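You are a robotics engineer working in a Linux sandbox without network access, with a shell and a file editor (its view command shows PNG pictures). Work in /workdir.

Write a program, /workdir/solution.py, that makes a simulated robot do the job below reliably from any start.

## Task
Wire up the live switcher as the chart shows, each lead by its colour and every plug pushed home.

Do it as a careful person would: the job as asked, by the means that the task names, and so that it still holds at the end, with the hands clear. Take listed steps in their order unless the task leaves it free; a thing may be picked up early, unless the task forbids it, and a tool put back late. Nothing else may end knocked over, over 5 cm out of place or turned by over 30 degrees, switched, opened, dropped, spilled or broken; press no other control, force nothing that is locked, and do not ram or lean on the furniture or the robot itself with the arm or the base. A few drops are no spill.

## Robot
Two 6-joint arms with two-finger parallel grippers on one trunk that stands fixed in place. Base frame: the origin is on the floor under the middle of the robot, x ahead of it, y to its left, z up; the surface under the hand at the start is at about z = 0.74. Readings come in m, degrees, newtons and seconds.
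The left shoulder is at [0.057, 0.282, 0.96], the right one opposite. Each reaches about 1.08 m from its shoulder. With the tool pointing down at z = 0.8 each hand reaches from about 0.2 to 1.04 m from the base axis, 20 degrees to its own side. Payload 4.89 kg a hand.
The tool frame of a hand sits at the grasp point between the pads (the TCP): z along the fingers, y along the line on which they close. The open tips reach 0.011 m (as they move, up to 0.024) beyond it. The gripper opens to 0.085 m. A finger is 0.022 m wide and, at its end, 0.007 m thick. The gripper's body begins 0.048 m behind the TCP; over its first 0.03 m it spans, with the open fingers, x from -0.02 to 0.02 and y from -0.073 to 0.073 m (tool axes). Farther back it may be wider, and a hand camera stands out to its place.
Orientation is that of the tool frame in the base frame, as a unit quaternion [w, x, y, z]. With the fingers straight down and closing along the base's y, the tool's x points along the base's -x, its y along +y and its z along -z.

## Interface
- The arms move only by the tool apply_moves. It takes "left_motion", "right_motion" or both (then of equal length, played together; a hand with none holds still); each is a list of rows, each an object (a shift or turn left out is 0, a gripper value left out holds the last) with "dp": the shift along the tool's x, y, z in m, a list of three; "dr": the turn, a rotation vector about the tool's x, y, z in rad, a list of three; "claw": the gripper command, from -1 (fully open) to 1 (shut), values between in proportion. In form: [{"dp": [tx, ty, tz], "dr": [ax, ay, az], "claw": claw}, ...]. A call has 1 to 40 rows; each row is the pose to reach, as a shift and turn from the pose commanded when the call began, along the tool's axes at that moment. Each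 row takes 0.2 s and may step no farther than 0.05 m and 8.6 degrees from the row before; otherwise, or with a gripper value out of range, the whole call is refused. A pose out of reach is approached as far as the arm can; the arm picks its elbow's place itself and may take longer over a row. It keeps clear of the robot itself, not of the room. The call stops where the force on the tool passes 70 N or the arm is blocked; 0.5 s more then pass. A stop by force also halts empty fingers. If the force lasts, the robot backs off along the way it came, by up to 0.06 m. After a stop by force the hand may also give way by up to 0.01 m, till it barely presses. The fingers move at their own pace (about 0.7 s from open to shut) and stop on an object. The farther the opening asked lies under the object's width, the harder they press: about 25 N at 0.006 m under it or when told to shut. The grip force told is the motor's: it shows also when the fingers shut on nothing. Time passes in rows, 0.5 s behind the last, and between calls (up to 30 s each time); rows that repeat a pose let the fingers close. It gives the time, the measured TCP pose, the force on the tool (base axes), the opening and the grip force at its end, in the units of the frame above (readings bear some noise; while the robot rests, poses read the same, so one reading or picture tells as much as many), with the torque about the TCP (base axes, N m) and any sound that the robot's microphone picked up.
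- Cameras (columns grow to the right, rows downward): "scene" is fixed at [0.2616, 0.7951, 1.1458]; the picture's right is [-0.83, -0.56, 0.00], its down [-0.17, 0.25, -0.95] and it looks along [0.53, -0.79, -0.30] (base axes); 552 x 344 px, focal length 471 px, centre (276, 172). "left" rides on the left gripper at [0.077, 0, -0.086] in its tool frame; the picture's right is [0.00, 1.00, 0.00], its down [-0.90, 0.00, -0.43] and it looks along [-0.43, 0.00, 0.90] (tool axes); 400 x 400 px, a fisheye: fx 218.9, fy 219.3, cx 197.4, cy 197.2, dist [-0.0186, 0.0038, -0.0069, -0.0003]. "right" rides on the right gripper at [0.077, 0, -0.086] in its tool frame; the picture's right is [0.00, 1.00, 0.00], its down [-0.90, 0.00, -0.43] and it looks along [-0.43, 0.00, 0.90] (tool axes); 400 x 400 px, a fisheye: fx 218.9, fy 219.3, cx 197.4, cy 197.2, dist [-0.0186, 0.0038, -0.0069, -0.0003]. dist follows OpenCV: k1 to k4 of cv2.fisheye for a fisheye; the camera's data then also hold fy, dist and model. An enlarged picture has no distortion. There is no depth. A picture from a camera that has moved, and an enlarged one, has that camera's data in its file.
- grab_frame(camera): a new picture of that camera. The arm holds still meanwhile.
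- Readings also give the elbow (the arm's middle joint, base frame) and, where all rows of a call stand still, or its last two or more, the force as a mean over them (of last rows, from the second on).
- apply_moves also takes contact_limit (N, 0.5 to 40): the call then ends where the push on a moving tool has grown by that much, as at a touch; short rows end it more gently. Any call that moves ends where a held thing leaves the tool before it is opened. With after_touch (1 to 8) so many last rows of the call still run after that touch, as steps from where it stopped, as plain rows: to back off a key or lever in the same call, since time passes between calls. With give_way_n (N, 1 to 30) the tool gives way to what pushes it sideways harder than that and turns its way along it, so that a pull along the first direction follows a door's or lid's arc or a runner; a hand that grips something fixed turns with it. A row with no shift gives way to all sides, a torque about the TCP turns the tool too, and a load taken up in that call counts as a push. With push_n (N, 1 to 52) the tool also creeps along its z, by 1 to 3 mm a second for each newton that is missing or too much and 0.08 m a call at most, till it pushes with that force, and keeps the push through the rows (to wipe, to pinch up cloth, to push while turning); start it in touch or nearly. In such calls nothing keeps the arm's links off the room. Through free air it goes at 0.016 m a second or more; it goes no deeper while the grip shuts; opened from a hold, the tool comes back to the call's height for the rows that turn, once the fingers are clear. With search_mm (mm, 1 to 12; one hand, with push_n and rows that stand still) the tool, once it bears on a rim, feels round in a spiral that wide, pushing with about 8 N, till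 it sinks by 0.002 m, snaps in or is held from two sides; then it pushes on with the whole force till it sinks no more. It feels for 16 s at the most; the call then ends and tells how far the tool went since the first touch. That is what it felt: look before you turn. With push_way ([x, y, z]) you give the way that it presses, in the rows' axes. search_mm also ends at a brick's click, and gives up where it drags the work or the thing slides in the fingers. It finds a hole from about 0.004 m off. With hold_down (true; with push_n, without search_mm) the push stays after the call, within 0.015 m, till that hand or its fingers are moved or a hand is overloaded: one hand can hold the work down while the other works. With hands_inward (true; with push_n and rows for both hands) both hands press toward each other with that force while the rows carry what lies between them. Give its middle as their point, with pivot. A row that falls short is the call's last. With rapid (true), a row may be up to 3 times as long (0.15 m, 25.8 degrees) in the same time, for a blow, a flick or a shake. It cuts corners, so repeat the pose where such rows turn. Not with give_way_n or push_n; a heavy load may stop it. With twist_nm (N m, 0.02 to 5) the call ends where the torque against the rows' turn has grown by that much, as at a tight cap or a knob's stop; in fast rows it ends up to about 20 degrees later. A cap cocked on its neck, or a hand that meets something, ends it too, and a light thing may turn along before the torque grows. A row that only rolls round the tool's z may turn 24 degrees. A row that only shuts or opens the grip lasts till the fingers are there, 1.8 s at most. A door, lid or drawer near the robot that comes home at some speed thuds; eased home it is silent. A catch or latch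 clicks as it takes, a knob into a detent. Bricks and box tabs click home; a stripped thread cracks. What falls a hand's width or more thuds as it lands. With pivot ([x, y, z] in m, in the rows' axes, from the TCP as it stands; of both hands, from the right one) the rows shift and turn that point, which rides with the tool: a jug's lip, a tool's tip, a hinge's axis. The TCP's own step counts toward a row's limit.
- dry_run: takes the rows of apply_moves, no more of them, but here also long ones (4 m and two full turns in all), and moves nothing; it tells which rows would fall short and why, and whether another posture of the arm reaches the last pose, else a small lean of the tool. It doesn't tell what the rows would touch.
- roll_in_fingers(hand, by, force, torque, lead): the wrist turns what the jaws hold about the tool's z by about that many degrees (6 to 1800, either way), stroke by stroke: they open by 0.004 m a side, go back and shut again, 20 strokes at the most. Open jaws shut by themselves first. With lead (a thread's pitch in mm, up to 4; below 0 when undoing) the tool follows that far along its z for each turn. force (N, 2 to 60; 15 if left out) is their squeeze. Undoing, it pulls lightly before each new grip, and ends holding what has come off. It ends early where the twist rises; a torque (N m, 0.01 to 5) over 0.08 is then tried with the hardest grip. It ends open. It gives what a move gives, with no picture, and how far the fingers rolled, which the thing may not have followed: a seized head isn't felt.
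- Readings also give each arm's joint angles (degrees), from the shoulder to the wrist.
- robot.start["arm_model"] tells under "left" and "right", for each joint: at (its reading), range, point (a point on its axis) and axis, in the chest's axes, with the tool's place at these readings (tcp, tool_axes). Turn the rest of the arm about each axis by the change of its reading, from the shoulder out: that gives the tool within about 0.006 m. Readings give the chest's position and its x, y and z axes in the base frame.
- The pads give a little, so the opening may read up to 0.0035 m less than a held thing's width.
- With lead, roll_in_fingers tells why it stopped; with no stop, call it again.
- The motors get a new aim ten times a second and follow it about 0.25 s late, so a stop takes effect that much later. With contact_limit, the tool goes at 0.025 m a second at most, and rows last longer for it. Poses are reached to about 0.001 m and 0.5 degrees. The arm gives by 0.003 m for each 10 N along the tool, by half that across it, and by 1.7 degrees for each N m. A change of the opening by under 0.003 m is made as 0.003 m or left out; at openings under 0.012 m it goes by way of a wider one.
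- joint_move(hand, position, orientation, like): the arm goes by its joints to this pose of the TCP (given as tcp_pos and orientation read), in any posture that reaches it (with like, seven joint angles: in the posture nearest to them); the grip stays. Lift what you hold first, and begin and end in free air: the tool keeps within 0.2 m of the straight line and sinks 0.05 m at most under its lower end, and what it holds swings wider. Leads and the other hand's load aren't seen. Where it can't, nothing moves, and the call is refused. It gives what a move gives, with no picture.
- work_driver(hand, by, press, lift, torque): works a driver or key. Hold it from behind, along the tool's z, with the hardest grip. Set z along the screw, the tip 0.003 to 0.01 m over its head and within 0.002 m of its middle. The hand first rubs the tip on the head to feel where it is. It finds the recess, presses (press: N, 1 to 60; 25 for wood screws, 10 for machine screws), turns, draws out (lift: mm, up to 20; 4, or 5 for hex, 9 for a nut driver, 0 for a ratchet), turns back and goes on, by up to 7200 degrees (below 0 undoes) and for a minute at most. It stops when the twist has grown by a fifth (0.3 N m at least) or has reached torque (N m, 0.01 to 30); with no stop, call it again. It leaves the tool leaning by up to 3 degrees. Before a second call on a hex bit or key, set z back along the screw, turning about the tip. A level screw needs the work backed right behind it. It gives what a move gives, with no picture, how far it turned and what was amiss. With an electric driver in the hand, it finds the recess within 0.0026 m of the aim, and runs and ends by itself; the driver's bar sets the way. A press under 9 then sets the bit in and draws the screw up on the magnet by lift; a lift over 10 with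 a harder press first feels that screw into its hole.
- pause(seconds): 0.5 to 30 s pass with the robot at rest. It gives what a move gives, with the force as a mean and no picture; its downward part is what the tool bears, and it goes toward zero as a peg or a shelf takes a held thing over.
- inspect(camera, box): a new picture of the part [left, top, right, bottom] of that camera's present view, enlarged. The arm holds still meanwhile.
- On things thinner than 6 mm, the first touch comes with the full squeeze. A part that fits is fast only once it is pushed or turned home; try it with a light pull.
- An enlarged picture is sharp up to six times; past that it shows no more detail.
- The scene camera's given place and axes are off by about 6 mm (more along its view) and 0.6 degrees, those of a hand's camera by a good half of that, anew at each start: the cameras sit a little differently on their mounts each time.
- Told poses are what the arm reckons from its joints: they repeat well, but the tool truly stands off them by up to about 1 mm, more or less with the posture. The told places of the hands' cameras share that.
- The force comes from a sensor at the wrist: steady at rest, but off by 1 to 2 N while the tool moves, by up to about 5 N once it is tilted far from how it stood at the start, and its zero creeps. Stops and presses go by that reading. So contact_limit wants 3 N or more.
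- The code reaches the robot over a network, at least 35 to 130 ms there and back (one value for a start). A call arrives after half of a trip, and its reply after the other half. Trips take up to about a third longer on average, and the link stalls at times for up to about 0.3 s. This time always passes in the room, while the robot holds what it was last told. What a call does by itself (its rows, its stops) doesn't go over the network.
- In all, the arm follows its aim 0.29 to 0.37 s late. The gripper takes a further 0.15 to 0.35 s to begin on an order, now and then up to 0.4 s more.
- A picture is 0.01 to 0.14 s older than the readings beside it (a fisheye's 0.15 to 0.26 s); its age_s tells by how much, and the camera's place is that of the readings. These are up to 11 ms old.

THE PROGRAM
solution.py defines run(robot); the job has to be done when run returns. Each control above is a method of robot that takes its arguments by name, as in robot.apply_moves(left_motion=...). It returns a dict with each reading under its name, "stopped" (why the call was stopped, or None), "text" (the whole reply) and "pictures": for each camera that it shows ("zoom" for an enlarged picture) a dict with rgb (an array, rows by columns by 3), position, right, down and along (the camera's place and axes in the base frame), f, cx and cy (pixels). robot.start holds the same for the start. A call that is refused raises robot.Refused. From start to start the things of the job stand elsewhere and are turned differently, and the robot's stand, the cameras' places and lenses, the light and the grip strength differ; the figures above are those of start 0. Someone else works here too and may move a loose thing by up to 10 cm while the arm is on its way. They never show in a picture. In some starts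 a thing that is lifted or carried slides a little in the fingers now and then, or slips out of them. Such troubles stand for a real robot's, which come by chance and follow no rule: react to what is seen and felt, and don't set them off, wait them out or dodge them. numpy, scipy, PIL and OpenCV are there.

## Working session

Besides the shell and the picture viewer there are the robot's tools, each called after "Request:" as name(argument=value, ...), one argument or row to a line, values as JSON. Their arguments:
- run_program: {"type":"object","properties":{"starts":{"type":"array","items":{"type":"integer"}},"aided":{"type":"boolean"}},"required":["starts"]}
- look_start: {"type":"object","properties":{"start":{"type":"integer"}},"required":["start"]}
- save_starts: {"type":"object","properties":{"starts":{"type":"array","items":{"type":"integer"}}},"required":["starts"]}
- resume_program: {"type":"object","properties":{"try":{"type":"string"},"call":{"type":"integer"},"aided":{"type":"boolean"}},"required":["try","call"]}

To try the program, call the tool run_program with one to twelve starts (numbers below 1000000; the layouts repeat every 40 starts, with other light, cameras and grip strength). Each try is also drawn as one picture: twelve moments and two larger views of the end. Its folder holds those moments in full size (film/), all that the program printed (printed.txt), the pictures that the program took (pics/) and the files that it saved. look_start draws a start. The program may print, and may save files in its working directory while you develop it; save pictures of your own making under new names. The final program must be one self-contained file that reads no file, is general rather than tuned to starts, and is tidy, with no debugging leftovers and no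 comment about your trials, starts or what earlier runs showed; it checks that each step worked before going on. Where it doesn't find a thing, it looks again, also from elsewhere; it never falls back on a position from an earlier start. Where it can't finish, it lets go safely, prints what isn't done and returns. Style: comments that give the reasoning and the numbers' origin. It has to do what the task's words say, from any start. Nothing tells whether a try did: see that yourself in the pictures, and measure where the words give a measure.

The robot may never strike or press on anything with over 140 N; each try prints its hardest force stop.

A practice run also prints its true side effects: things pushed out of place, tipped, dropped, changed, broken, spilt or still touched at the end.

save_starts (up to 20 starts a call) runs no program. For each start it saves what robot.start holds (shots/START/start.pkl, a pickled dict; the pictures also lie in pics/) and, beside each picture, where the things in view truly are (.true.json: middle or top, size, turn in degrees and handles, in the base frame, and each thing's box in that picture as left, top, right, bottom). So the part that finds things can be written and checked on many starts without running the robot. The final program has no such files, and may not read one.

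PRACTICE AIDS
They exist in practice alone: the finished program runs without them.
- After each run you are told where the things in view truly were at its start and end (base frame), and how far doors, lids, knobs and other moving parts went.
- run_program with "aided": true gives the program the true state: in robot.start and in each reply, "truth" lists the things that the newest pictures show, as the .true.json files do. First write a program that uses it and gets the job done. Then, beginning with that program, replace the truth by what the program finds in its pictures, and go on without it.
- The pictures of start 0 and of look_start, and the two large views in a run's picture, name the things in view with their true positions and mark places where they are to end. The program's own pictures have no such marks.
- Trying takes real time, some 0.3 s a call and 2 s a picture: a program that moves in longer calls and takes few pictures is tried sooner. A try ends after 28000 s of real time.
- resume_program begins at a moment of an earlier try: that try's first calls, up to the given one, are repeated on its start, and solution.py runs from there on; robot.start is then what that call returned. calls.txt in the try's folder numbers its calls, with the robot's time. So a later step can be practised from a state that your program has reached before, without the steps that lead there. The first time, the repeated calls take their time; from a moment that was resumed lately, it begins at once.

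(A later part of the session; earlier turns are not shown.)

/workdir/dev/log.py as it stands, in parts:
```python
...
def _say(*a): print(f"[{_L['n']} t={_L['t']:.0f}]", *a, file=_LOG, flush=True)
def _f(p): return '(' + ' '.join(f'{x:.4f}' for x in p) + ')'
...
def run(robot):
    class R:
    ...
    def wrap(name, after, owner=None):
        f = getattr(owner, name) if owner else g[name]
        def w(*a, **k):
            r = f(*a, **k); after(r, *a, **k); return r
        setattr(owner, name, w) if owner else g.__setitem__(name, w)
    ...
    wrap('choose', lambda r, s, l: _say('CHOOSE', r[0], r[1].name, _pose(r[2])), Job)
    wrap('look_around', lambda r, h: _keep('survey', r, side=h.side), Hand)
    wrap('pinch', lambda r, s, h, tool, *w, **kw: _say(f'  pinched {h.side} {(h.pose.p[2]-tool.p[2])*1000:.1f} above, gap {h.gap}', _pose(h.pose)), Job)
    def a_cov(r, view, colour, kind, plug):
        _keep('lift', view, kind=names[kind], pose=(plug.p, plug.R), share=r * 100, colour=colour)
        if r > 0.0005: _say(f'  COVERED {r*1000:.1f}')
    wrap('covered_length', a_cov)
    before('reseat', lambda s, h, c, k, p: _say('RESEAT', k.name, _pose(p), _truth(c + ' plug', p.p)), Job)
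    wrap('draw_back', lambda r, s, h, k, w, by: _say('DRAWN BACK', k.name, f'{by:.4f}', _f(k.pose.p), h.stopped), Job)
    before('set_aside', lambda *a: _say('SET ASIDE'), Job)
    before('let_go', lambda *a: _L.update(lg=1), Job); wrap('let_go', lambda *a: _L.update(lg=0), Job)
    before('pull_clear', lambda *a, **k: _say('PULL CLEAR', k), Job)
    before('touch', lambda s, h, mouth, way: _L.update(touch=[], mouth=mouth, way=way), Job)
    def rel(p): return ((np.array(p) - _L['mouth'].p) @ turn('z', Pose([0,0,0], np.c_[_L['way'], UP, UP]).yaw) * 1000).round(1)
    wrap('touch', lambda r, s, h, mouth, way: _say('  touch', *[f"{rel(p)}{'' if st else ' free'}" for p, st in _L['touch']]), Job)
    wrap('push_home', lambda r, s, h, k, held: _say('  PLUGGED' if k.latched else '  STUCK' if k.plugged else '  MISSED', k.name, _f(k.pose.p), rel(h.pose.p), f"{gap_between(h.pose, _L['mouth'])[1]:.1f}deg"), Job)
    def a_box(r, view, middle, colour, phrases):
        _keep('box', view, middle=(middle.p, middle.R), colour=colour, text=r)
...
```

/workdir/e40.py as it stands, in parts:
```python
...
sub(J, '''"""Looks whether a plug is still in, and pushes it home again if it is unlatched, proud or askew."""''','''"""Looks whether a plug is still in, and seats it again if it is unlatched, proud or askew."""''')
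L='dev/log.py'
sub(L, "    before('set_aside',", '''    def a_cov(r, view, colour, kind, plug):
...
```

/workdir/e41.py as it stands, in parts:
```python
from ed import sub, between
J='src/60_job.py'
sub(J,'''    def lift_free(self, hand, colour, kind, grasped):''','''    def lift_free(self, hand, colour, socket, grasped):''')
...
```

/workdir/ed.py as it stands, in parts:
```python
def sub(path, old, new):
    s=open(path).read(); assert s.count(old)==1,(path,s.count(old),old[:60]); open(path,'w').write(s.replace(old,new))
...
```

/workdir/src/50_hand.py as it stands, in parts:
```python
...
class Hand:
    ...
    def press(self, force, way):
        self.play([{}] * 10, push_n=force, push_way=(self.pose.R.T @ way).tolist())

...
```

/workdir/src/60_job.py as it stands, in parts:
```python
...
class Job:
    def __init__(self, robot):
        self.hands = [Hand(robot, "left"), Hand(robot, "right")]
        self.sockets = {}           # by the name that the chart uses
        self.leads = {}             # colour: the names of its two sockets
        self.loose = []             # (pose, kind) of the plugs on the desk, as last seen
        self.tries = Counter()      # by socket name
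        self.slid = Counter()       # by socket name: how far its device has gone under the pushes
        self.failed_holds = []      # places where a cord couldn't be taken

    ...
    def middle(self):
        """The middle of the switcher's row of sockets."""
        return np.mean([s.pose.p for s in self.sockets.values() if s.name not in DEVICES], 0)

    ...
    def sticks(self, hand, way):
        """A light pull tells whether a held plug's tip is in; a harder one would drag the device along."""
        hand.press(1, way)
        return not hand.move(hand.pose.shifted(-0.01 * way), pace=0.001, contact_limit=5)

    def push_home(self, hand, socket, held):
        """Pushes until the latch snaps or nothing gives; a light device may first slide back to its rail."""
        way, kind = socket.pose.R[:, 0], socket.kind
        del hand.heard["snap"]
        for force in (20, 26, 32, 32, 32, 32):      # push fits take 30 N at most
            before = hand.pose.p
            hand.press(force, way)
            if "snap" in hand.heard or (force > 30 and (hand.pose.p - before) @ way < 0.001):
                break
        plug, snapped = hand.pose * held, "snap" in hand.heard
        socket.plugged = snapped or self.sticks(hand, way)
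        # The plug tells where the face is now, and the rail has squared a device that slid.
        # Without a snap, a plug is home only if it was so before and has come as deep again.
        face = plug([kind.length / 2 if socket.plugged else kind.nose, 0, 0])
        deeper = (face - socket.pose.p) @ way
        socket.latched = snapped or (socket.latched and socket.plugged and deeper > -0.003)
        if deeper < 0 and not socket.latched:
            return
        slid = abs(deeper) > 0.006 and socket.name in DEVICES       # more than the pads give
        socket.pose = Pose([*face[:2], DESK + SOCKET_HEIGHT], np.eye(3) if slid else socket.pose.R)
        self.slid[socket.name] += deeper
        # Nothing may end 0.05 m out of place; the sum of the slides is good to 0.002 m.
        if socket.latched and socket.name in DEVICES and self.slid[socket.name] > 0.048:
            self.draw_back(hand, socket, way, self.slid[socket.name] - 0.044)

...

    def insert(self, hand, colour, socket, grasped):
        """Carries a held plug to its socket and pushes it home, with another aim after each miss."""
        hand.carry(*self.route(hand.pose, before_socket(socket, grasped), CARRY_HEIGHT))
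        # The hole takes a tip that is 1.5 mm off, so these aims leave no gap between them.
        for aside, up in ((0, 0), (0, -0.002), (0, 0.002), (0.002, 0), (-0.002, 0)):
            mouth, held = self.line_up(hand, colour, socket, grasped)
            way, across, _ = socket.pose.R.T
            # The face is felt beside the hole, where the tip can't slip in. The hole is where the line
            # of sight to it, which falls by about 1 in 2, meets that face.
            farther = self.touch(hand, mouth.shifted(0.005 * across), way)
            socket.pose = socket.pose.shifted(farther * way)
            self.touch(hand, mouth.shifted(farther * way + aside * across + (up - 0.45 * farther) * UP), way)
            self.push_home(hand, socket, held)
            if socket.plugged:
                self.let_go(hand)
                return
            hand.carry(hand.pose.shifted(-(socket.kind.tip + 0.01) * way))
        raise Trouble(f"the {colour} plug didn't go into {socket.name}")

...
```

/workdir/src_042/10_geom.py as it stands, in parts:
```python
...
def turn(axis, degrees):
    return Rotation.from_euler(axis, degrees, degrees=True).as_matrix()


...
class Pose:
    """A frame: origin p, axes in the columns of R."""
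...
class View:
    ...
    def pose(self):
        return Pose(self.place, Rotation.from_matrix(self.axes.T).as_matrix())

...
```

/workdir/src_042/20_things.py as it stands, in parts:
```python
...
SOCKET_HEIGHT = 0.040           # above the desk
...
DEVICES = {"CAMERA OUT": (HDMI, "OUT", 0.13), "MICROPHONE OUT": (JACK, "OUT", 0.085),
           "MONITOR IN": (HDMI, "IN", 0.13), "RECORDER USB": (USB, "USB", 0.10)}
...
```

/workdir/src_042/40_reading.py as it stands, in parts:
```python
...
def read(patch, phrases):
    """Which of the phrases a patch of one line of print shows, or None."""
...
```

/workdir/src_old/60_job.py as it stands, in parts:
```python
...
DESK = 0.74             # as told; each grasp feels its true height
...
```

```bash
cd /workdir; cp -r src src_047; cp src_042/*.py src/; python3 - <<'E'
from ed import sub
p='src/60_job.py'
sub(p, "        self.slid = Counter()       # by socket name: how far its device has gone under the pushes\n", "")
s=open(p).read()
a=s.index("    def push_home("); b=s.index("    def insert(")
print(s[a:b])
new='''    def push_home(self, hand, socket, held):
        """Pushes until the latch snaps or nothing gives; a light device may first slide back to its rail."""
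        way, kind = socket.pose.R[:, 0], socket.kind
        # Nothing may end 0.05 m out of place. The switcher stands at the rail; at a device far before it
        # the push slopes down, which presses it on the desk the harder the farther it slides.
        slope = 4 if self.middle[0] - socket.pose.p[0] > 0.04 else 0
        hand.heard -= {"snap"}
        for force in (20, 26, 32, 32, 32, 32):      # push fits take 30 N at most
            before = hand.pose.p
            hand.press(force, socket.pose.R @ turn("y", slope)[:, 0])
            if "snap" in hand.heard or (force > 30 and (hand.pose.p - before) @ way < 0.001):
                break
        plug, snapped = hand.pose * held, "snap" in hand.heard
        socket.plugged = snapped or self.sticks(hand, way)
        # The plug tells where the face is now, and the rail has squared a device that slid.
        # Without a snap, a plug is home only if it was so before and has come as deep again.
        face = plug([kind.length / 2 if socket.plugged else kind.nose, 0, 0])
        deeper = (face - socket.pose.p) @ way
        socket.latched = snapped or (socket.latched and socket.plugged and deeper > -0.003)
        if deeper > 0 or socket.latched:
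            slid = abs(deeper) > 0.006 and socket.name in DEVICES       # more than the pads give
            socket.pose = Pose([*face[:2], DESK + SOCKET_HEIGHT], np.eye(3) if slid else socket.pose.R)

'''
open(p,'w').write(s[:a]+new+s[b:])
sub('dev/log.py', "    wrap('draw_back', lambda r, s, h, k, w, by: _say('DRAWN BACK', k.name, f'{by:.4f}', _f(k.pose.p), h.stopped), Job)\n", "")
E
python3 build.py dev/log.py; python3 -c "
import numpy as np; from scipy.spatial.transform import Rotation as R; print(R.from_euler('y',4,degrees=True).as_matrix()[:,0])"; sed -n 17,20p src/10_geom.py; grep -n "slid\|draw_back" src/*.py
```

```text
    def push_home(self, hand, socket, held):
        """Pushes until the latch snaps or nothing gives; a light device may first slide back to its rail."""
        way, kind = socket.pose.R[:, 0], socket.kind
        hand.heard -= {"snap"}
        for force in (20, 26, 32, 32, 32, 32):      # push fits take 30 N at most
            before = hand.pose.p
            hand.press(force, way)
            if "snap" in hand.heard or (force > 30 and (hand.pose.p - before) @ way < 0.001):
                break
        plug, snapped = hand.pose * held, "snap" in hand.heard
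        socket.plugged = snapped or self.sticks(hand, way)
        # The plug tells where the face is now, and the rail has squared a device that slid.
        # Without a snap, a plug is home only if it was so before and has come as deep again.
        face = plug([kind.length / 2 if socket.plugged else kind.nose, 0, 0])
        deeper = (face - socket.pose.p) @ way
        socket.latched = snapped or (socket.latched and socket.plugged and deeper > -0.003)
        if deeper < 0 and not socket.latched:
            return
        slid = abs(deeper) > 0.006 and socket.name in DEVICES       # more than the pads give
        self.slid[socket.name] += slid * deeper
        socket.pose = Pose([*face[:2], DESK + SOCKET_HEIGHT], np.eye(3) if slid else socket.pose.R)
        if socket.latched and self.slid[socket.name] > 0.04:        # nothing may end 0.05 m out of place
            self.draw_back(hand, socket, way)

    def draw_back(self, hand, socket, way):
        """Draws a device back to where it stood by its plug, whose latch holds more than that takes."""
        hand.press(1, way)
        before = hand.pose
        hand.move(before.shifted(-self.slid.pop(socket.name) * way), pace=0.002, contact_limit=15)
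        socket.pose = socket.pose.shifted(hand.pose.p - before.p)


[ 0.99756405  0.         -0.06975647]
def turn(axis, degrees):
    return Rotation.from_euler(axis, degrees, degrees=True).as_matrix()


src/20_things.py:250:    """A plug's pose in the tool's frame. Between the pads it can only slide and tip."""
src/60_job.py:481:        """Pushes until the latch snaps or nothing gives; a light device may first slide back to its rail."""
src/60_job.py:484:        # the push slopes down, which presses it on the desk the harder the farther it slides.
src/60_job.py:494:        # The plug tells where the face is now, and the rail has squared a device that slid.
src/60_job.py:500:            slid = abs(deeper) > 0.006 and socket.name in DEVICES       # more than the pads give
src/60_job.py:501:            socket.pose = Pose([*face[:2], DESK + SOCKET_HEIGHT], np.eye(3) if slid else socket.pose.R)
src/60_job.py:542:            if not socket.latched:      # it has slid in the fingers, so it needs a new grip
```

Request:
run_program(
  starts=[39,79,119,159,199,239,279,319,20039,14,54,26],
  aided=true,
)

```text
start 39: the program ran to its end; ended at 598 s after 329 calls; force stops 0; side effects: none; picture: runs/053_start39/film.png
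truly, at the start (base frame, m): yellow lead middle [0.671, 0.304, 0.743]; yellow plug middle [0.737, 0.506, 0.746], turned -85.0 degrees; yellow plug middle [0.792, 0.124, 0.746], turned -80.0 degrees; green lead middle [0.658, 0.299, 0.747]; green plug middle [0.748, 0.384, 0.747], turned -104.0 degrees; green plug middle [0.725, 0.2, 0.747], turned -87.0 degrees; blue lead middle [0.601, -0.118, 0.742]; blue plug middle [0.737, 0.052, 0.746], turned -102.0 degrees; blue plug middle [0.656, -0.33, 0.746], turned -102.0 degrees; orange lead middle [0.68, -0.182, 0.743]; orange plug middle [0.733, -0.07, 0.745], turned -83.0 degrees; orange plug middle [0.758, -0.279, 0.745], turned -83.0 degrees; recorder middle [0.867, -0.119, 0.775], turned -92.0 degrees; monitor middle [0.919, -0.27, 0.842], turned -90.0 degrees; desk microphone middle [0.906, 0.279, 0.872], turned -84.0 degrees; remote camera middle [0.92, 0.415, 0.817], turned -90.0 degrees
truly, at the end (base frame, m): yellow lead middle [0.724, 0.237, 0.757]; yellow plug middle [0.835, 0.415, 0.78], turned -90.0 degrees; yellow plug middle [0.834, 0.058, 0.78], turned -90.0 degrees; green lead middle [0.744, 0.221, 0.771]; green plug middle [0.839, 0.272, 0.78], turned -85.0 degrees; green plug middle [0.845, 0.184, 0.78], turned -90.0 degrees; blue lead middle [0.707, -0.125, 0.757]; blue plug middle [0.834, 0.016, 0.78], turned -90.0 degrees; blue plug middle [0.834, -0.27, 0.78], turned -90.0 degrees; orange lead middle [0.736, -0.059, 0.768]; orange plug middle [0.834, -0.025, 0.78], turned -91.0 degrees; orange plug middle [0.808, -0.117, 0.78], turned -92.0 degrees; recorder middle [0.894, -0.119, 0.775], turned -92.0 degrees; desk microphone middle [0.914, 0.279, 0.872], turned -85.0 degrees; remote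 camera middle [0.921, 0.415, 0.817], turned -90.0 degrees; monitor middle [0.92, -0.27, 0.842], turned -90.0 degrees
done: every plug is home

start 79: the program ran to its end; ended at 582 s after 343 calls; force stops 0; side effects: none; picture: runs/053_start79/film.png
truly, at the start (base frame, m): yellow lead middle [0.671, 0.304, 0.743]; yellow plug middle [0.737, 0.506, 0.746], turned -85.0 degrees; yellow plug middle [0.792, 0.124, 0.746], turned -80.0 degrees; green lead middle [0.658, 0.299, 0.747]; green plug middle [0.748, 0.384, 0.747], turned -104.0 degrees; green plug middle [0.725, 0.2, 0.747], turned -87.0 degrees; blue lead middle [0.601, -0.118, 0.742]; blue plug middle [0.737, 0.052, 0.746], turned -102.0 degrees; blue plug middle [0.656, -0.33, 0.746], turned -102.0 degrees; orange lead middle [0.68, -0.182, 0.743]; orange plug middle [0.733, -0.07, 0.745], turned -83.0 degrees; orange plug middle [0.758, -0.279, 0.745], turned -83.0 degrees; recorder middle [0.867, -0.119, 0.775], turned -92.0 degrees; monitor middle [0.919, -0.27, 0.842], turned -90.0 degrees; switcher middle [0.92, 0.08, 0.78], turned -90.0 degrees
truly, at the end (base frame, m): yellow lead middle [0.724, 0.237, 0.757]; yellow plug middle [0.835, 0.414, 0.78], turned -90.0 degrees; yellow plug middle [0.834, 0.058, 0.78], turned -90.0 degrees; green lead middle [0.746, 0.221, 0.769]; green plug middle [0.842, 0.272, 0.78], turned -85.0 degrees; green plug middle [0.845, 0.184, 0.78], turned -90.0 degrees; blue lead middle [0.707, -0.125, 0.758]; blue plug middle [0.834, 0.016, 0.78], turned -90.0 degrees; blue plug middle [0.834, -0.27, 0.78], turned -90.0 degrees; orange lead middle [0.737, -0.06, 0.768]; orange plug middle [0.834, -0.025, 0.78], turned -91.0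 degrees; orange plug middle [0.809, -0.118, 0.78], turned -92.0 degrees; recorder middle [0.895, -0.121, 0.775], turned -92.0 degrees; desk microphone middle [0.917, 0.279, 0.872], turned -85.0 degrees; remote camera middle [0.921, 0.415, 0.817], turned -90.0 degrees; monitor middle [0.92, -0.27, 0.842], turned -90.0 degrees
done: every plug is home

start 119: the program ran to its end; ended at 632 s after 334 calls; force stops 0; side effects: none; picture: runs/053_start119/film.png
truly, at the start (base frame, m): yellow lead middle [0.671, 0.304, 0.743]; yellow plug middle [0.737, 0.506, 0.746], turned -85.0 degrees; yellow plug middle [0.792, 0.124, 0.746], turned -80.0 degrees; green lead middle [0.658, 0.299, 0.747]; green plug middle [0.748, 0.384, 0.747], turned -104.0 degrees; green plug middle [0.725, 0.2, 0.747], turned -87.0 degrees; blue lead middle [0.601, -0.118, 0.742]; blue plug middle [0.737, 0.052, 0.746], turned -102.0 degrees; blue plug middle [0.656, -0.33, 0.746], turned -102.0 degrees; orange lead middle [0.68, -0.182, 0.743]; orange plug middle [0.733, -0.07, 0.745], turned -83.0 degrees; orange plug middle [0.758, -0.279, 0.745], turned -83.0 degrees; desk microphone middle [0.906, 0.279, 0.872], turned -84.0 degrees; remote camera middle [0.92, 0.415, 0.817], turned -90.0 degrees; recorder middle [0.867, -0.119, 0.775], turned -92.0 degrees; switcher middle [0.92, 0.08, 0.78], turned -90.0 degrees
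truly, at the end (base frame, m): yellow lead middle [0.723, 0.236, 0.757]; yellow plug middle [0.834, 0.415, 0.78], turned -90.0 degrees; yellow plug middle [0.834, 0.058, 0.78], turned -90.0 degrees; green lead middle [0.745, 0.221, 0.769]; green plug middle [0.841, 0.272, 0.78], turned -84.0 degrees; green plug middle [0.845, 0.184, 0.78], turned -90.0 degrees; blue lead middle [0.707, -0.125, 0.758]; blue plug middle [0.834, 0.016, 0.78], turned -90.0 degrees; blue plug middle [0.834, -0.27, 0.78], turned -90.0 degrees; orange lead middle [0.728, -0.054, 0.767]; orange plug middle [0.834, -0.025, 0.78], turned -91.0 degrees; orange plug middle [0.788, -0.115, 0.78], turned -92.0 degrees; recorder middle [0.874, -0.119, 0.775], turned -93.0 degrees; desk microphone middle [0.916, 0.28, 0.872], turned -84.0 degrees; remote camera middle [0.92, 0.415, 0.817], turned -90.0 degrees; monitor middle [0.92, -0.27, 0.842], turned -90.0 degrees
done: every plug is home

start 159: the program ran to its end; ended at 600 s after 346 calls; force stops 0; side effects: none; picture: runs/053_start159/film.png
truly, at the start (base frame, m): yellow lead middle [0.671, 0.304, 0.743]; yellow plug middle [0.737, 0.506, 0.746], turned -85.0 degrees; yellow plug middle [0.792, 0.124, 0.746], turned -80.0 degrees; green lead middle [0.658, 0.299, 0.747]; green plug middle [0.748, 0.384, 0.747], turned -104.0 degrees; green plug middle [0.725, 0.2, 0.747], turned -87.0 degrees; blue lead middle [0.601, -0.118, 0.742]; blue plug middle [0.737, 0.052, 0.746], turned -102.0 degrees; blue plug middle [0.656, -0.33, 0.746], turned -102.0 degrees; orange lead middle [0.68, -0.182, 0.743]; orange plug middle [0.733, -0.07, 0.745], turned -83.0 degrees; orange plug middle [0.758, -0.279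, 0.745], turned -83.0 degrees; recorder middle [0.867, -0.119, 0.775], turned -92.0 degrees
truly, at the end (base frame, m): yellow lead middle [0.724, 0.237, 0.757]; yellow plug middle [0.835, 0.415, 0.78], turned -90.0 degrees; yellow plug middle [0.834, 0.058, 0.78], turned -90.0 degrees; green lead middle [0.743, 0.22, 0.77]; green plug middle [0.837, 0.272, 0.78], turned -85.0 degrees; green plug middle [0.845, 0.184, 0.78], turned -90.0 degrees; blue lead middle [0.707, -0.125, 0.758]; blue plug middle [0.834, 0.016, 0.78], turned -90.0 degrees; blue plug middle [0.834, -0.271, 0.78], turned -90.0 degrees; orange lead middle [0.726, -0.054, 0.769]; orange plug middle [0.834, -0.025, 0.78], turned -91.0 degrees; orange plug middle [0.784, -0.116, 0.78], turned -92.0 degrees; recorder middle [0.87, -0.119, 0.775], turned -92.0 degrees; desk microphone middle [0.912, 0.279, 0.872], turned -85.0 degrees; remote camera middle [0.921, 0.415, 0.817], turned -90.0 degrees; monitor middle [0.92, -0.27, 0.842], turned -90.0 degrees
done: every plug is home

start 199: the program ran to its end; ended at 599 s after 338 calls; force stops 0; side effects: none; picture: runs/053_start199/film.png
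truly, at the start (base frame, m): yellow lead middle [0.671, 0.304, 0.743]; yellow plug middle [0.737, 0.506, 0.746], turned -85.0 degrees; yellow plug middle [0.792, 0.124, 0.746], turned -80.0 degrees; green lead middle [0.658, 0.299, 0.747]; green plug middle [0.748, 0.384, 0.747], turned -104.0 degrees; green plug middle [0.725, 0.2, 0.747], turned -87.0 degrees; blue lead middle [0.601, -0.118, 0.742]; blue plug middle [0.737, 0.052, 0.746], turned -102.0 degrees; blue plug middle [0.656, -0.33, 0.746], turned -102.0 degrees; orange lead middle [0.68, -0.182, 0.743]; orange plug middle [0.733, -0.07, 0.745], turned -83.0 degrees; orange plug middle [0.758, -0.279, 0.745], turned -83.0 degrees; remote camera middle [0.92, 0.415, 0.817], turned -90.0 degrees; desk microphone middle [0.906, 0.279, 0.872], turned -84.0 degrees; recorder middle [0.867, -0.119, 0.775], turned -92.0 degrees
truly, at the end (base frame, m): yellow lead middle [0.723, 0.237, 0.757]; yellow plug middle [0.834, 0.414, 0.78], turned -90.0 degrees; yellow plug middle [0.834, 0.058, 0.78], turned -90.0 degrees; green lead middle [0.742, 0.219, 0.77]; green plug middle [0.835, 0.272, 0.78], turned -85.0 degrees; green plug middle [0.845, 0.184, 0.78], turned -90.0 degrees; blue lead middle [0.708, -0.123, 0.757]; blue plug middle [0.834, 0.017, 0.779], turned -92.0 degrees; blue plug middle [0.834, -0.27, 0.78], turned -90.0 degrees; orange lead middle [0.727, -0.054, 0.769]; orange plug middle [0.834, -0.025, 0.78], turned -91.0 degrees; orange plug middle [0.785, -0.116, 0.78], turned -92.0 degrees; recorder middle [0.871, -0.119, 0.775], turned -92.0 degrees; desk microphone middle [0.91, 0.279, 0.872], turned -85.0 degrees; remote camera middle [0.92, 0.415, 0.817], turned -90.0 degrees;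 monitor middle [0.92, -0.27, 0.842], turned -90.0 degrees
done: every plug is home

start 239: the program ran to its end; ended at 634 s after 332 calls; force stops 0; side effects: none; picture: runs/053_start239/film.png
truly, at the start (base frame, m): yellow lead middle [0.671, 0.304, 0.743]; yellow plug middle [0.737, 0.507, 0.746], turned -85.0 degrees; yellow plug middle [0.792, 0.124, 0.746], turned -80.0 degrees; green lead middle [0.658, 0.3, 0.747]; green plug middle [0.748, 0.384, 0.747], turned -104.0 degrees; green plug middle [0.725, 0.2, 0.747], turned -87.0 degrees; blue lead middle [0.601, -0.118, 0.742]; blue plug middle [0.737, 0.052, 0.746], turned -102.0 degrees; blue plug middle [0.656, -0.329, 0.746], turned -102.0 degrees; orange lead middle [0.68, -0.182, 0.743]; orange plug middle [0.733, -0.07, 0.745], turned -83.0 degrees; orange plug middle [0.758, -0.278, 0.745], turned -83.0 degrees; desk microphone middle [0.906, 0.279, 0.872], turned -84.0 degrees; remote camera middle [0.92, 0.415, 0.817], turned -90.0 degrees; switcher middle [0.92, 0.08, 0.78], turned -90.0 degrees
truly, at the end (base frame, m): yellow lead middle [0.724, 0.237, 0.757]; yellow plug middle [0.834, 0.415, 0.78], turned -90.0 degrees; yellow plug middle [0.834, 0.059, 0.78], turned -90.0 degrees; green lead middle [0.745, 0.221, 0.771]; green plug middle [0.841, 0.272, 0.78], turned -85.0 degrees; green plug middle [0.845, 0.185, 0.78], turned -90.0 degrees; blue lead middle [0.707, -0.125, 0.758]; blue plug middle [0.834, 0.017, 0.78], turned -90.0 degrees; blue plug middle [0.834, -0.27, 0.78], turned -90.0 degrees; orange lead middle [0.727, -0.053, 0.768]; orange plug middle [0.834, -0.024, 0.78], turned -91.0 degrees; orange plug middle [0.784, -0.115, 0.78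], turned -92.0 degrees; recorder middle [0.87, -0.119, 0.775], turned -92.0 degrees; desk microphone middle [0.916, 0.279, 0.872], turned -84.0 degrees; remote camera middle [0.92, 0.415, 0.817], turned -90.0 degrees; monitor middle [0.92, -0.27, 0.842], turned -90.0 degrees
done: every plug is home

start 279: the program ran to its end; ended at 600 s after 326 calls; force stops 0; side effects: none; picture: runs/053_start279/film.png
truly, at the start (base frame, m): yellow lead middle [0.671, 0.304, 0.743]; yellow plug middle [0.737, 0.506, 0.746], turned -85.0 degrees; yellow plug middle [0.792, 0.124, 0.746], turned -80.0 degrees; green lead middle [0.658, 0.299, 0.747]; green plug middle [0.748, 0.384, 0.747], turned -104.0 degrees; green plug middle [0.725, 0.2, 0.747], turned -87.0 degrees; blue lead middle [0.601, -0.118, 0.742]; blue plug middle [0.737, 0.052, 0.746], turned -102.0 degrees; blue plug middle [0.656, -0.33, 0.746], turned -102.0 degrees; orange lead middle [0.68, -0.182, 0.743]; orange plug middle [0.733, -0.07, 0.745], turned -83.0 degrees; orange plug middle [0.758, -0.279, 0.745], turned -83.0 degrees; recorder middle [0.867, -0.119, 0.775], turned -92.0 degrees; monitor middle [0.919, -0.27, 0.842], turned -90.0 degrees; desk microphone middle [0.906, 0.279, 0.872], turned -84.0 degrees; remote camera middle [0.92, 0.415, 0.817], turned -90.0 degrees
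truly, at the end (base frame, m): yellow lead middle [0.723, 0.236, 0.757]; yellow plug middle [0.834, 0.414, 0.78], turned -90.0 degrees; yellow plug middle [0.834, 0.059, 0.78], turned -90.0 degrees; green lead middle [0.745, 0.221, 0.77]; green plug middle [0.84, 0.272, 0.78], turned -84.0 degrees; green plug middle [0.845, 0.185, 0.78], turned -89.0 degrees; blue lead middle [0.707, -0.125, 0.757]; blue plug middle [0.834, 0.017, 0.78], turned -90.0 degrees; blue plug middle [0.834, -0.27, 0.78], turned -90.0 degrees; orange lead middle [0.726, -0.054, 0.769]; orange plug middle [0.834, -0.025, 0.78], turned -91.0 degrees; orange plug middle [0.784, -0.116, 0.78], turned -92.0 degrees; recorder middle [0.87, -0.119, 0.775], turned -92.0 degrees; desk microphone middle [0.916, 0.28, 0.872], turned -84.0 degrees; remote camera middle [0.92, 0.415, 0.817], turned -90.0 degrees; monitor middle [0.92, -0.27, 0.842], turned -90.0 degrees
done: every plug is home

start 319: the program ran to its end; ended at 636 s after 357 calls; force stops 0; side effects: none; picture: runs/053_start319/film.png
truly, at the start (base frame, m): yellow lead middle [0.671, 0.304, 0.743]; yellow plug middle [0.737, 0.506, 0.746], turned -85.0 degrees; yellow plug middle [0.792, 0.124, 0.746], turned -80.0 degrees; green lead middle [0.658, 0.299, 0.747]; green plug middle [0.748, 0.384, 0.747], turned -104.0 degrees; green plug middle [0.725, 0.2, 0.747], turned -87.0 degrees; blue lead middle [0.601, -0.118, 0.742]; blue plug middle [0.737, 0.052, 0.746], turned -102.0 degrees; blue plug middle [0.656, -0.33, 0.746], turned -102.0 degrees; orange lead middle [0.68, -0.182, 0.743]; orange plug middle [0.733, -0.07, 0.745], turned -83.0 degrees; orange plug middle [0.758, -0.279, 0.745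], turned -83.0 degrees; recorder middle [0.867, -0.119, 0.775], turned -92.0 degrees; monitor middle [0.919, -0.27, 0.842], turned -90.0 degrees; desk microphone middle [0.906, 0.279, 0.872], turned -84.0 degrees
truly, at the end (base frame, m): yellow lead middle [0.724, 0.237, 0.757]; yellow plug middle [0.835, 0.415, 0.78], turned -90.0 degrees; yellow plug middle [0.834, 0.058, 0.78], turned -90.0 degrees; green lead middle [0.744, 0.221, 0.769]; green plug middle [0.839, 0.272, 0.78], turned -85.0 degrees; green plug middle [0.845, 0.185, 0.78], turned -90.0 degrees; blue lead middle [0.707, -0.125, 0.758]; blue plug middle [0.834, 0.016, 0.78], turned -90.0 degrees; blue plug middle [0.834, -0.27, 0.78], turned -90.0 degrees; orange lead middle [0.726, -0.054, 0.768]; orange plug middle [0.834, -0.025, 0.78], turned -91.0 degrees; orange plug middle [0.783, -0.116, 0.78], turned -92.0 degrees; recorder middle [0.869, -0.119, 0.775], turned -92.0 degrees; desk microphone middle [0.914, 0.279, 0.872], turned -85.0 degrees; remote camera middle [0.921, 0.415, 0.817], turned -90.0 degrees; monitor middle [0.92, -0.27, 0.842], turned -90.0 degrees
done: every plug is home

start 20039: the program ran to its end; ended at 636 s after 346 calls; force stops 0; side effects: none; picture: runs/053_start20039/film.png
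truly, at the start (base frame, m): yellow lead middle [0.671, 0.304, 0.743]; yellow plug middle [0.737, 0.506, 0.746], turned -85.0 degrees; yellow plug middle [0.792, 0.124, 0.746], turned -80.0 degrees; green lead middle [0.658, 0.299, 0.747]; green plug middle [0.748, 0.384, 0.747], turned -104.0 degrees; green plug middle [0.725, 0.2, 0.747], turned -87.0 degrees; blue lead middle [0.601, -0.118, 0.742]; blue plug middle [0.737, 0.052, 0.746], turned -102.0 degrees; blue plug middle [0.656, -0.33, 0.746], turned -102.0 degrees; orange lead middle [0.68, -0.182, 0.743]; orange plug middle [0.733, -0.07, 0.745], turned -83.0 degrees; orange plug middle [0.758, -0.279, 0.745], turned -83.0 degrees; desk microphone middle [0.906, 0.279, 0.872], turned -84.0 degrees; remote camera middle [0.92, 0.415, 0.817], turned -90.0 degrees
truly, at the end (base frame, m): yellow lead middle [0.724, 0.236, 0.757]; yellow plug middle [0.835, 0.415, 0.779], turned -90.0 degrees; yellow plug middle [0.834, 0.058, 0.78], turned -90.0 degrees; green lead middle [0.747, 0.226, 0.768]; green plug middle [0.843, 0.277, 0.78], turned -87.0 degrees; green plug middle [0.845, 0.184, 0.78], turned -90.0 degrees; blue lead middle [0.707, -0.125, 0.758]; blue plug middle [0.834, 0.016, 0.78], turned -90.0 degrees; blue plug middle [0.834, -0.27, 0.78], turned -90.0 degrees; orange lead middle [0.748, -0.065, 0.766]; orange plug middle [0.834, -0.025, 0.78], turned -91.0 degrees; orange plug middle [0.832, -0.118, 0.78], turned -93.0 degrees; desk microphone middle [0.918, 0.281, 0.872], turned -87.0 degrees; remote camera middle [0.921, 0.415, 0.817], turned -90.0 degrees; recorder middle [0.918, -0.122, 0.775], turned -93.0 degrees; monitor middle [0.92, -0.27, 0.842], turned -90.0 degrees
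done: every plug is home

start 14: the program ran to its end; ended at 635 s after 367 calls; force stops 0; side effects: none; picture: runs/053_start14/film.png
truly, at the start (base frame, m): yellow lead middle [0.718, 0.156, 0.743]; yellow plug middle [0.849, 0.33, 0.746], turned -100.0 degrees; yellow plug middle [0.78, -0.054, 0.746], turned -100.0 degrees; green lead middle [0.743, 0.099, 0.743]; green plug middle [0.798, 0.217, 0.747], turned -79.0 degrees; green plug middle [0.837, 0.01, 0.747], turned -79.0 degrees; blue lead middle [0.696, -0.308, 0.743]; blue plug middle [0.779, -0.106, 0.746], turned -86.0 degrees; blue plug middle [0.808, -0.495, 0.746], turned -86.0 degrees; orange lead middle [0.75, -0.287, 0.743]; orange plug middle [0.808, -0.178, 0.745], turned -86.0 degrees; orange plug middle [0.823, -0.388, 0.745], turned -86.0 degrees; monitor middle [0.956, -0.431, 0.842], turned -91.0 degrees; recorder middle [0.967, -0.273, 0.775], turned -89.0 degrees
truly, at the end (base frame, m): yellow lead middle [0.773, 0.087, 0.757]; yellow plug middle [0.885, 0.264, 0.78], turned -90.0 degrees; yellow plug middle [0.884, -0.091, 0.78], turned -90.0 degrees; green lead middle [0.779, 0.061, 0.767]; green plug middle [0.853, 0.121, 0.78], turned -86.0 degrees; green plug middle [0.895, 0.034, 0.78], turned -89.0 degrees; blue lead middle [0.752, -0.276, 0.758]; blue plug middle [0.884, -0.133, 0.78], turned -90.0 degrees; blue plug middle [0.872, -0.429, 0.78], turned -91.0 degrees; orange lead middle [0.798, -0.222, 0.768]; orange plug middle [0.884, -0.175, 0.78], turned -91.0 degrees; orange plug middle [0.884, -0.274, 0.78], turned -89.0 degrees; desk microphone middle [0.928, 0.127, 0.872], turned -85.0 degrees; monitor middle [0.958, -0.431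, 0.842], turned -91.0 degrees; remote camera middle [0.971, 0.265, 0.817], turned -90.0 degrees; recorder middle [0.97, -0.273, 0.775], turned -90.0 degrees
once more, as the right hand was stopped in row 6 (right hand): the held thing left 
done: every plug is home

start 54: the program ran to its end; ended at 637 s after 346 calls; force stops 0; side effects: none; picture: runs/053_start54/film.png
truly, at the start (base frame, m): yellow lead middle [0.718, 0.156, 0.743]; yellow plug middle [0.849, 0.33, 0.746], turned -100.0 degrees; yellow plug middle [0.78, -0.054, 0.746], turned -100.0 degrees; green lead middle [0.743, 0.099, 0.743]; green plug middle [0.798, 0.217, 0.747], turned -79.0 degrees; green plug middle [0.837, 0.01, 0.747], turned -79.0 degrees; blue lead middle [0.696, -0.308, 0.743]; blue plug middle [0.779, -0.106, 0.746], turned -86.0 degrees; blue plug middle [0.808, -0.495, 0.746], turned -86.0 degrees; orange lead middle [0.75, -0.287, 0.743]; orange plug middle [0.808, -0.178, 0.745], turned -86.0 degrees; orange plug middle [0.823, -0.388, 0.745], turned -86.0 degrees; monitor middle [0.956, -0.431, 0.842], turned -91.0 degrees; recorder middle [0.967, -0.273, 0.775], turned -89.0 degrees; desk microphone middle [0.926, 0.127, 0.872], turned -86.0 degrees
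truly, at the end (base frame, m): yellow lead middle [0.773, 0.087, 0.757]; yellow plug middle [0.884, 0.265, 0.78], turned -91.0 degrees; yellow plug middle [0.884, -0.091, 0.78], turned -90.0 degrees; green lead middle [0.779, 0.062, 0.766]; green plug middle [0.853, 0.121, 0.78], turned -86.0 degrees; green plug middle [0.895, 0.034, 0.78], turned -90.0 degrees; blue lead middle [0.752, -0.276, 0.758]; blue plug middle [0.884, -0.133, 0.779], turned -91.0 degrees; blue plug middle [0.87, -0.429, 0.78], turned -91.0 degrees; orange lead middle [0.798, -0.221, 0.767]; orange plug middle [0.884, -0.174, 0.78], turned -92.0 degrees; orange plug middle [0.884, -0.273, 0.78], turned -90.0 degrees; desk microphone middle [0.929, 0.127, 0.872], turned -86.0 degrees; monitor middle [0.956, -0.431, 0.842], turned -91.0 degrees; remote camera middle [0.97, 0.265, 0.817], turned -90.0 degrees; recorder middle [0.97, -0.273, 0.775], turned -90.0 degrees
done: every plug is home

start 26: the program ran to its end; ended at 572 s after 330 calls; force stops 0; side effects: none; picture: runs/053_start26/film.png
truly, at the start (base frame, m): yellow lead middle [0.663, 0.228, 0.743]; yellow plug middle [0.72, 0.439, 0.746], turned -78.0 degrees; yellow plug middle [0.799, 0.057, 0.746], turned -78.0 degrees; green lead middle [0.69, 0.237, 0.743]; green plug middle [0.78, 0.331, 0.747], turned -98.0 degrees; green plug middle [0.752, 0.123, 0.747], turned -98.0 degrees; blue lead middle [0.651, -0.269, 0.743]; blue plug middle [0.742, -0.071, 0.746], turned -88.0 degrees; blue plug middle [0.754, -0.461, 0.746], turned -88.0 degrees; orange lead middle [0.725, -0.246, 0.743]; orange plug middle [0.786, -0.139, 0.745], turned -87.0 degrees; orange plug middle [0.796, -0.348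, 0.745], turned -87.0 degrees; monitor middle [0.919, -0.37, 0.842], turned -90.0 degrees; recorder middle [0.882, -0.221, 0.775], turned -87.0 degrees; remote camera middle [0.918, 0.31, 0.817], turned -90.0 degrees
truly, at the end (base frame, m): yellow lead middle [0.721, 0.134, 0.757]; yellow plug middle [0.833, 0.309, 0.78], turned -90.0 degrees; yellow plug middle [0.834, -0.042, 0.78], turned -90.0 degrees; green lead middle [0.747, 0.131, 0.772]; green plug middle [0.845, 0.18, 0.78], turned -91.0 degrees; green plug middle [0.845, 0.084, 0.78], turned -90.0 degrees; blue lead middle [0.707, -0.225, 0.758]; blue plug middle [0.834, -0.083, 0.78], turned -90.0 degrees; blue plug middle [0.834, -0.37, 0.78], turned -90.0 degrees; orange lead middle [0.731, -0.167, 0.769]; orange plug middle [0.834, -0.125, 0.78], turned -91.0 degrees; orange plug middle [0.797, -0.226, 0.78], turned -87.0 degrees; recorder middle [0.883, -0.221, 0.775], turned -87.0 degrees; remote camera middle [0.919, 0.31, 0.817], turned -90.0 degrees; desk microphone middle [0.921, 0.179, 0.872], turned -90.0 degrees; monitor middle [0.92, -0.37, 0.842], turned -90.0 degrees
done: every plug is home
```

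```bash
cd /workdir; for r in runs/053_start{39,79,119,159,199,239,279,319,20039}; do echo == $r; awk '/CHOOSE orange RECORDER/{f=1} f&&/held|touch|call|PLUGGED|STUCK|MISSED/{print} f&&/PLUGGED|STUCK/{exit}' $r/log.txt | cut -c1-200; done; grep -n -B12 -A6 TROUBLE runs/053_start14/log.txt | cut -c1-220
```

```text
== runs/053_start39
[201 t=331]   held 0.89 mid (0.7435 -0.1149 0.7798) y-1.7 p-0.1 r0.1 chg [ 0.4  0.  -0.1] 0deg TRUE [0.742, -0.115, 0.781] y-2 tilt90
[203 t=333]   held 0.97 mid (0.7492 -0.1153 0.7811) y-1.7 p0.2 r0.1 chg [-0.1 -0.   0.3] 0deg TRUE [0.748, -0.115, 0.781] y-2 tilt90
[206 t=339]   touch [ 0.8 -0.3 -0.5]
[209 t=345]   touch [ 3.5  0.2 -0.7]
[210 t=348]   call {'push_n': 20} [0.7804, -0.116, 0.802] [-8.1, -1.0, -0.2] None []
[211 t=351]   call {'push_n': 26} [0.8017, -0.1169, 0.8019] [-9.8, -0.6, 2.0] None ['heard: snap']
[211 t=351]   PLUGGED RECORDER USB (0.8255 -0.1174 0.7800) [37.3 -0.1 -0.6] 0.8deg
== runs/053_start79
[208 t=325]   held 0.92 mid (0.7432 -0.1146 0.7805) y-2.6 p0.1 r0.1 chg [-0.5  0.1  0.1] 0deg TRUE [0.743, -0.114, 0.78] y-3 tilt90
[210 t=326]   held 0.94 mid (0.7500 -0.1148 0.7800) y-2.6 p0.0 r0.1 chg [-0.4  0.1  0.1] 0deg TRUE [0.75, -0.114, 0.78] y-3 tilt90
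[213 t=332]   touch [ 0.3 -0.1 -0.4]
[216 t=338]   touch [ 3.  -0.1 -0.8]
[217 t=341]   call {'push_n': 20} [0.7831, -0.1171, 0.8015] [-8.9, -0.6, 0.1] None []
[218 t=344]   call {'push_n': 26} [0.8037, -0.1181, 0.8014] [-10.2, 0.5, 2.7] None ['heard: snap']
[218 t=344]   PLUGGED RECORDER USB (0.8264 -0.1189 0.7800) [39.  -0.6 -0.8] 0.4deg
== runs/053_start119
[196 t=332]   held 0.94 mid (0.7393 -0.1138 0.7814) y-2.5 p-0.2 r0.1 chg [0.5 0.2 0.9] 0deg TRUE [0.739, -0.114, 0.781] y-3 tilt91
[199 t=334]   held 0.92 mid (0.7482 -0.1142 0.7795) y-2.4 p0.4 r-0.3 chg [0.2 0.1 1.2] 0deg TRUE [0.748, -0.115, 0.779] y-3 tilt91
[202 t=340]   touch [ 1.3 -0.2 -0.4]
[205 t=346]   touch [ 3.1  0.1 -0.2]
[206 t=349]   call {'push_n': 20} [0.7803, -0.1149, 0.8007] [-7.2, -0.2, 2.2] None ['heard: snap']
[206 t=349]   PLUGGED RECORDER USB (0.8046 -0.1157 0.7800) [18.   0.6 -0.4] 0.4deg
== runs/053_start159
[211 t=334]   held 0.94 mid (0.7416 -0.1146 0.7811) y-2.5 p-1.4 r-0.0 chg [-0.8  0.1  0.7] 1deg TRUE [0.741, -0.115, 0.781] y-2 tilt91
[213 t=336]   held 0.91 mid (0.7498 -0.1143 0.7800) y-2.4 p-0.0 r-0.0 chg [-0.9  0.1  0.8] 1deg TRUE [0.749, -0.114, 0.78] y-2 tilt90
[216 t=342]   touch [ 0.6 -0.2 -0.3]
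[219 t=348]   touch [ 2.1 -0.4 -0.7]
[220 t=350]   call {'push_n': 20} [0.7792, -0.1158, 0.8017] [-13.2, 0.8, 2.6] None ['heard: snap']
[220 t=350]   PLUGGED RECORDER USB (0.8016 -0.1165 0.7800) [14.   0.1 -0.4] 0.6deg
== runs/053_start199
[205 t=334]   held 0.94 mid (0.7427 -0.1151 0.7805) y-1.8 p-0.6 r-0.0 chg [0.3 0.1 0.2] 1deg TRUE [0.742, -0.114, 0.78] y-2 tilt91
[208 t=336]   held 0.91 mid (0.7498 -0.1153 0.7799) y-1.8 p0.3 r0.2 chg [-0.1  0.   0.5] 0deg TRUE [0.749, -0.115, 0.779] y-2 tilt90
[211 t=342]   touch [-0.1  0.2 -0.3]
[214 t=348]   touch [ 2.7 -0.5 -0.8]
[215 t=350]   call {'push_n': 20} [0.779, -0.1165, 0.8018] [-13.0, 0.8, 4.3] None ['heard: snap']
[215 t=350]   PLUGGED RECORDER USB (0.8022 -0.1173 0.7800) [14.9 -0.3 -0.2] 0.4deg
== runs/053_start239
[199 t=338]   held 0.97 mid (0.7431 -0.1131 0.7812) y-2.6 p0.1 r0.1 chg [0.1 0.1 0.7] 0deg TRUE [0.743, -0.113, 0.781] y-3 tilt90
[201 t=339]   held 0.97 mid (0.7496 -0.1143 0.7804) y-2.7 p0.3 r0.1 chg [-0.3  0.   1.1] 0deg TRUE [0.75, -0.114, 0.78] y-3 tilt90
[204 t=345]   touch [-0.1 -0.1  0.3]
[207 t=352]   touch [ 2.8 -0.3 -0.3]
[208 t=354]   call {'push_n': 20} [0.7782, -0.1148, 0.8016] [-13.9, 1.3, 4.5] None ['heard: snap']
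[208 t=354]   PLUGGED RECORDER USB (0.8008 -0.1157 0.7800) [14.1  0.5 -0.3] 0.7deg
== runs/053_start279
[199 t=335]   held 0.91 mid (0.7421 -0.1159 0.7810) y-2.0 p-0.4 r-0.1 chg [-0.4 -0.   0.8] 1deg TRUE [0.742, -0.115, 0.78] y-2 tilt91
[201 t=337]   held 0.91 mid (0.7503 -0.1154 0.7798) y-2.0 p0.2 r0.3 chg [-0.6 -0.1  1. ] 0deg TRUE [0.75, -0.114, 0.779] y-2 tilt91
[204 t=343]   touch [-0.6 -0.2  0.2]
[207 t=349]   touch [ 2.3  0.1 -0.4]
[208 t=352]   call {'push_n': 20} [0.7771, -0.1165, 0.8012] [-10.6, -0.8, 2.1] None ['heard: snap']
[208 t=352]   PLUGGED RECORDER USB (0.8000 -0.1173 0.7800) [13.5  0.3 -0.1] 0.4deg
== runs/053_start319
[215 t=338]   held 0.90 mid (0.7416 -0.1146 0.7814) y-2.0 p-0.2 r0.2 chg [-0.1  0.   1.2] 0deg TRUE [0.741, -0.114, 0.782] y-2 tilt91
[217 t=340]   held 0.89 mid (0.7484 -0.1148 0.7802) y-2.0 p-0.3 r0.2 chg [-0.2  0.   1.2] 0deg TRUE [0.748, -0.114, 0.78] y-2 tilt91
[220 t=346]   touch [ 0.9 -0.  -1.1]
[223 t=352]   touch [ 2.1 -0.  -0.1]
[224 t=355]   call {'push_n': 20} [0.7766, -0.116, 0.8015] [-13.6, -1.2, 2.5] None ['heard: snap']
[224 t=355]   PLUGGED RECORDER USB (0.7999 -0.1167 0.7800) [12.7  0.3 -0.1] 0.6deg
== runs/053_start20039
[198 t=331]   held 0.80 mid (0.7404 -0.1123 0.7821) y-3.0 p-3.1 r0.1 chg [-2.1  0.3  2. ] 3deg TRUE [0.741, -0.113, 0.781] y-4 tilt94
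[200 t=334]   held 0.79 mid (0.7513 -0.1138 0.7787) y-2.7 p-1.9 r-0.1 chg [-0.7  0.4  0.7] 5deg TRUE [0.75, -0.115, 0.779] y-3 tilt91
[203 t=341]   touch [ 1.3  0.  -0.3]
[206 t=347]   touch [ 2.6  0.2 -0.6]
[207 t=349]   call {'push_n': 20} [0.7827, -0.116, 0.8024] [-8.1, -0.8, 1.9] None []
[208 t=352]   call {'push_n': 26} [0.8043, -0.1169, 0.8019] [-8.2, 0.5, 2.5] None []
[209 t=355]   call {'push_n': 32} [0.8291, -0.1175, 0.8019] [-13.7, 0.5, 6.3] None ['heard: snap']
[209 t=355]   PLUGGED RECORDER USB (0.8502 -0.1182 0.7800) [62.5  0.8 -1.5] 0.5deg
20-[95 t=131]   held 0.92 mid (0.8412 -0.1749 0.7809) y0.0 p0.1 r0.2 chg [-0.2 -0.1  0.8] 0deg TRUE [0.841, -0.175, 0.781] y0 tilt91
21-[95 t=131]   socket 0.98 (0.8998 -0.1751 0.7800) y-0.0 chg [ 2.7  0.3 -0. ]
22-[98 t=133]   held 0.92 mid (0.8521 -0.1755 0.7803) y0.0 p0.0 r0.3 chg [-0.1 -0.   0.7] 0deg TRUE [0.851, -0.175, 0.78] y0 tilt91
23-[98 t=133]   socket 1.00 (0.9002 -0.1754 0.7800) y-0.0 chg [ 0.4 -0.3  0. ]
24-[101 t=139]   touch [ 0.6  0.3 -0.4]
25-[104 t=145]   touch [ 2.5  0.  -0.3]
26-[105 t=147]   call {'push_n': 20} [0.8783, -0.1751, 0.8021] [-19.8, -2.2, 1.3] None ['heard: snap']
27-[105 t=147]   PLUGGED SWITCHER USB (0.9015 -0.1752 0.7800) [11.6  0.2  0.1] 0.9deg
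28-[119 t=161] survey y 0.850 0.332 -10, 0.781 -0.054 -10; o 0.824 -0.386 -10; g 0.794 0.249 20; b 0.780 -0.105 4, 0.809 -0.496 4
29-[119 t=161] CHOOSE blue SWITCHER OUT (0.7798 -0.1051 0.7451) y3.7 p-0.3 r-1.7
30-[127 t=184]   pinched right 1.4 above, gap 0.0199 (0.7729 -0.1063 0.7667) y-175.9 p15.0 r179.8
31-[128 t=186]   call {'contact_limit': 6} [0.7727, -0.1064, 0.8119] [0.5, 0.9, -1.1] stopped in row 6 (right hand): the held thing left the tool; the commanded pose is now the measured one ['stopped in row 6 (right hand
32:[128 t=186] TROUBLE the right hand was stopped in row 6 (right hand): the held thing left the tool
33-[152 t=214] sockets sw MIC 0.903 0.035 0; MICROPHONE OUT 0.855 0.122 4; CAMERA OUT 0.898 0.265 -0; sw PHONES 0.899 -0.006 -0; sw OUT 0.898 -0.134 -0; sw CAM 2 0.899 -0.092 -0; sw CAM 1 0.899 -0.050 -0; sw USB 0.902 -0
34-[162 t=222] survey y 0.850 0.332 -10, 0.780 -0.054 -10; o 0.824 -0.386 -9; g 0.794 0.249 20; b 0.781 -0.103 5, 0.809 -0.496 4
35-[162 t=222] CHOOSE yellow SWITCHER CAM 2 (0.7803 -0.0539 0.7448) y-9.9 p-0.2 r2.8
36-[170 t=245]   pinched right 1.4 above, gap 0.0199 (0.7737 -0.0522 0.7667) y169.6 p15.1 r-180.0
37-[174 t=255]   held 0.96 mid (0.8432 -0.0908 0.7805) y-0.1 p-2.1 r0.0 chg [-0.4 -0.   1. ] 2deg TRUE [0.843, -0.091, 0.78] y0 tilt93
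38-[174 t=255]   socket 1.00 (0.9004 -0.0913 0.7800) y-0.5 chg [1.8 0.5 0. ]
```

```bash
cd /workdir; python3 - <<'E'
from ed import sub
sub('src/60_job.py', "slope = 4 if", "slope = 8 if")
E
python3 build.py dev/log.py
```

```text
(no output)
```

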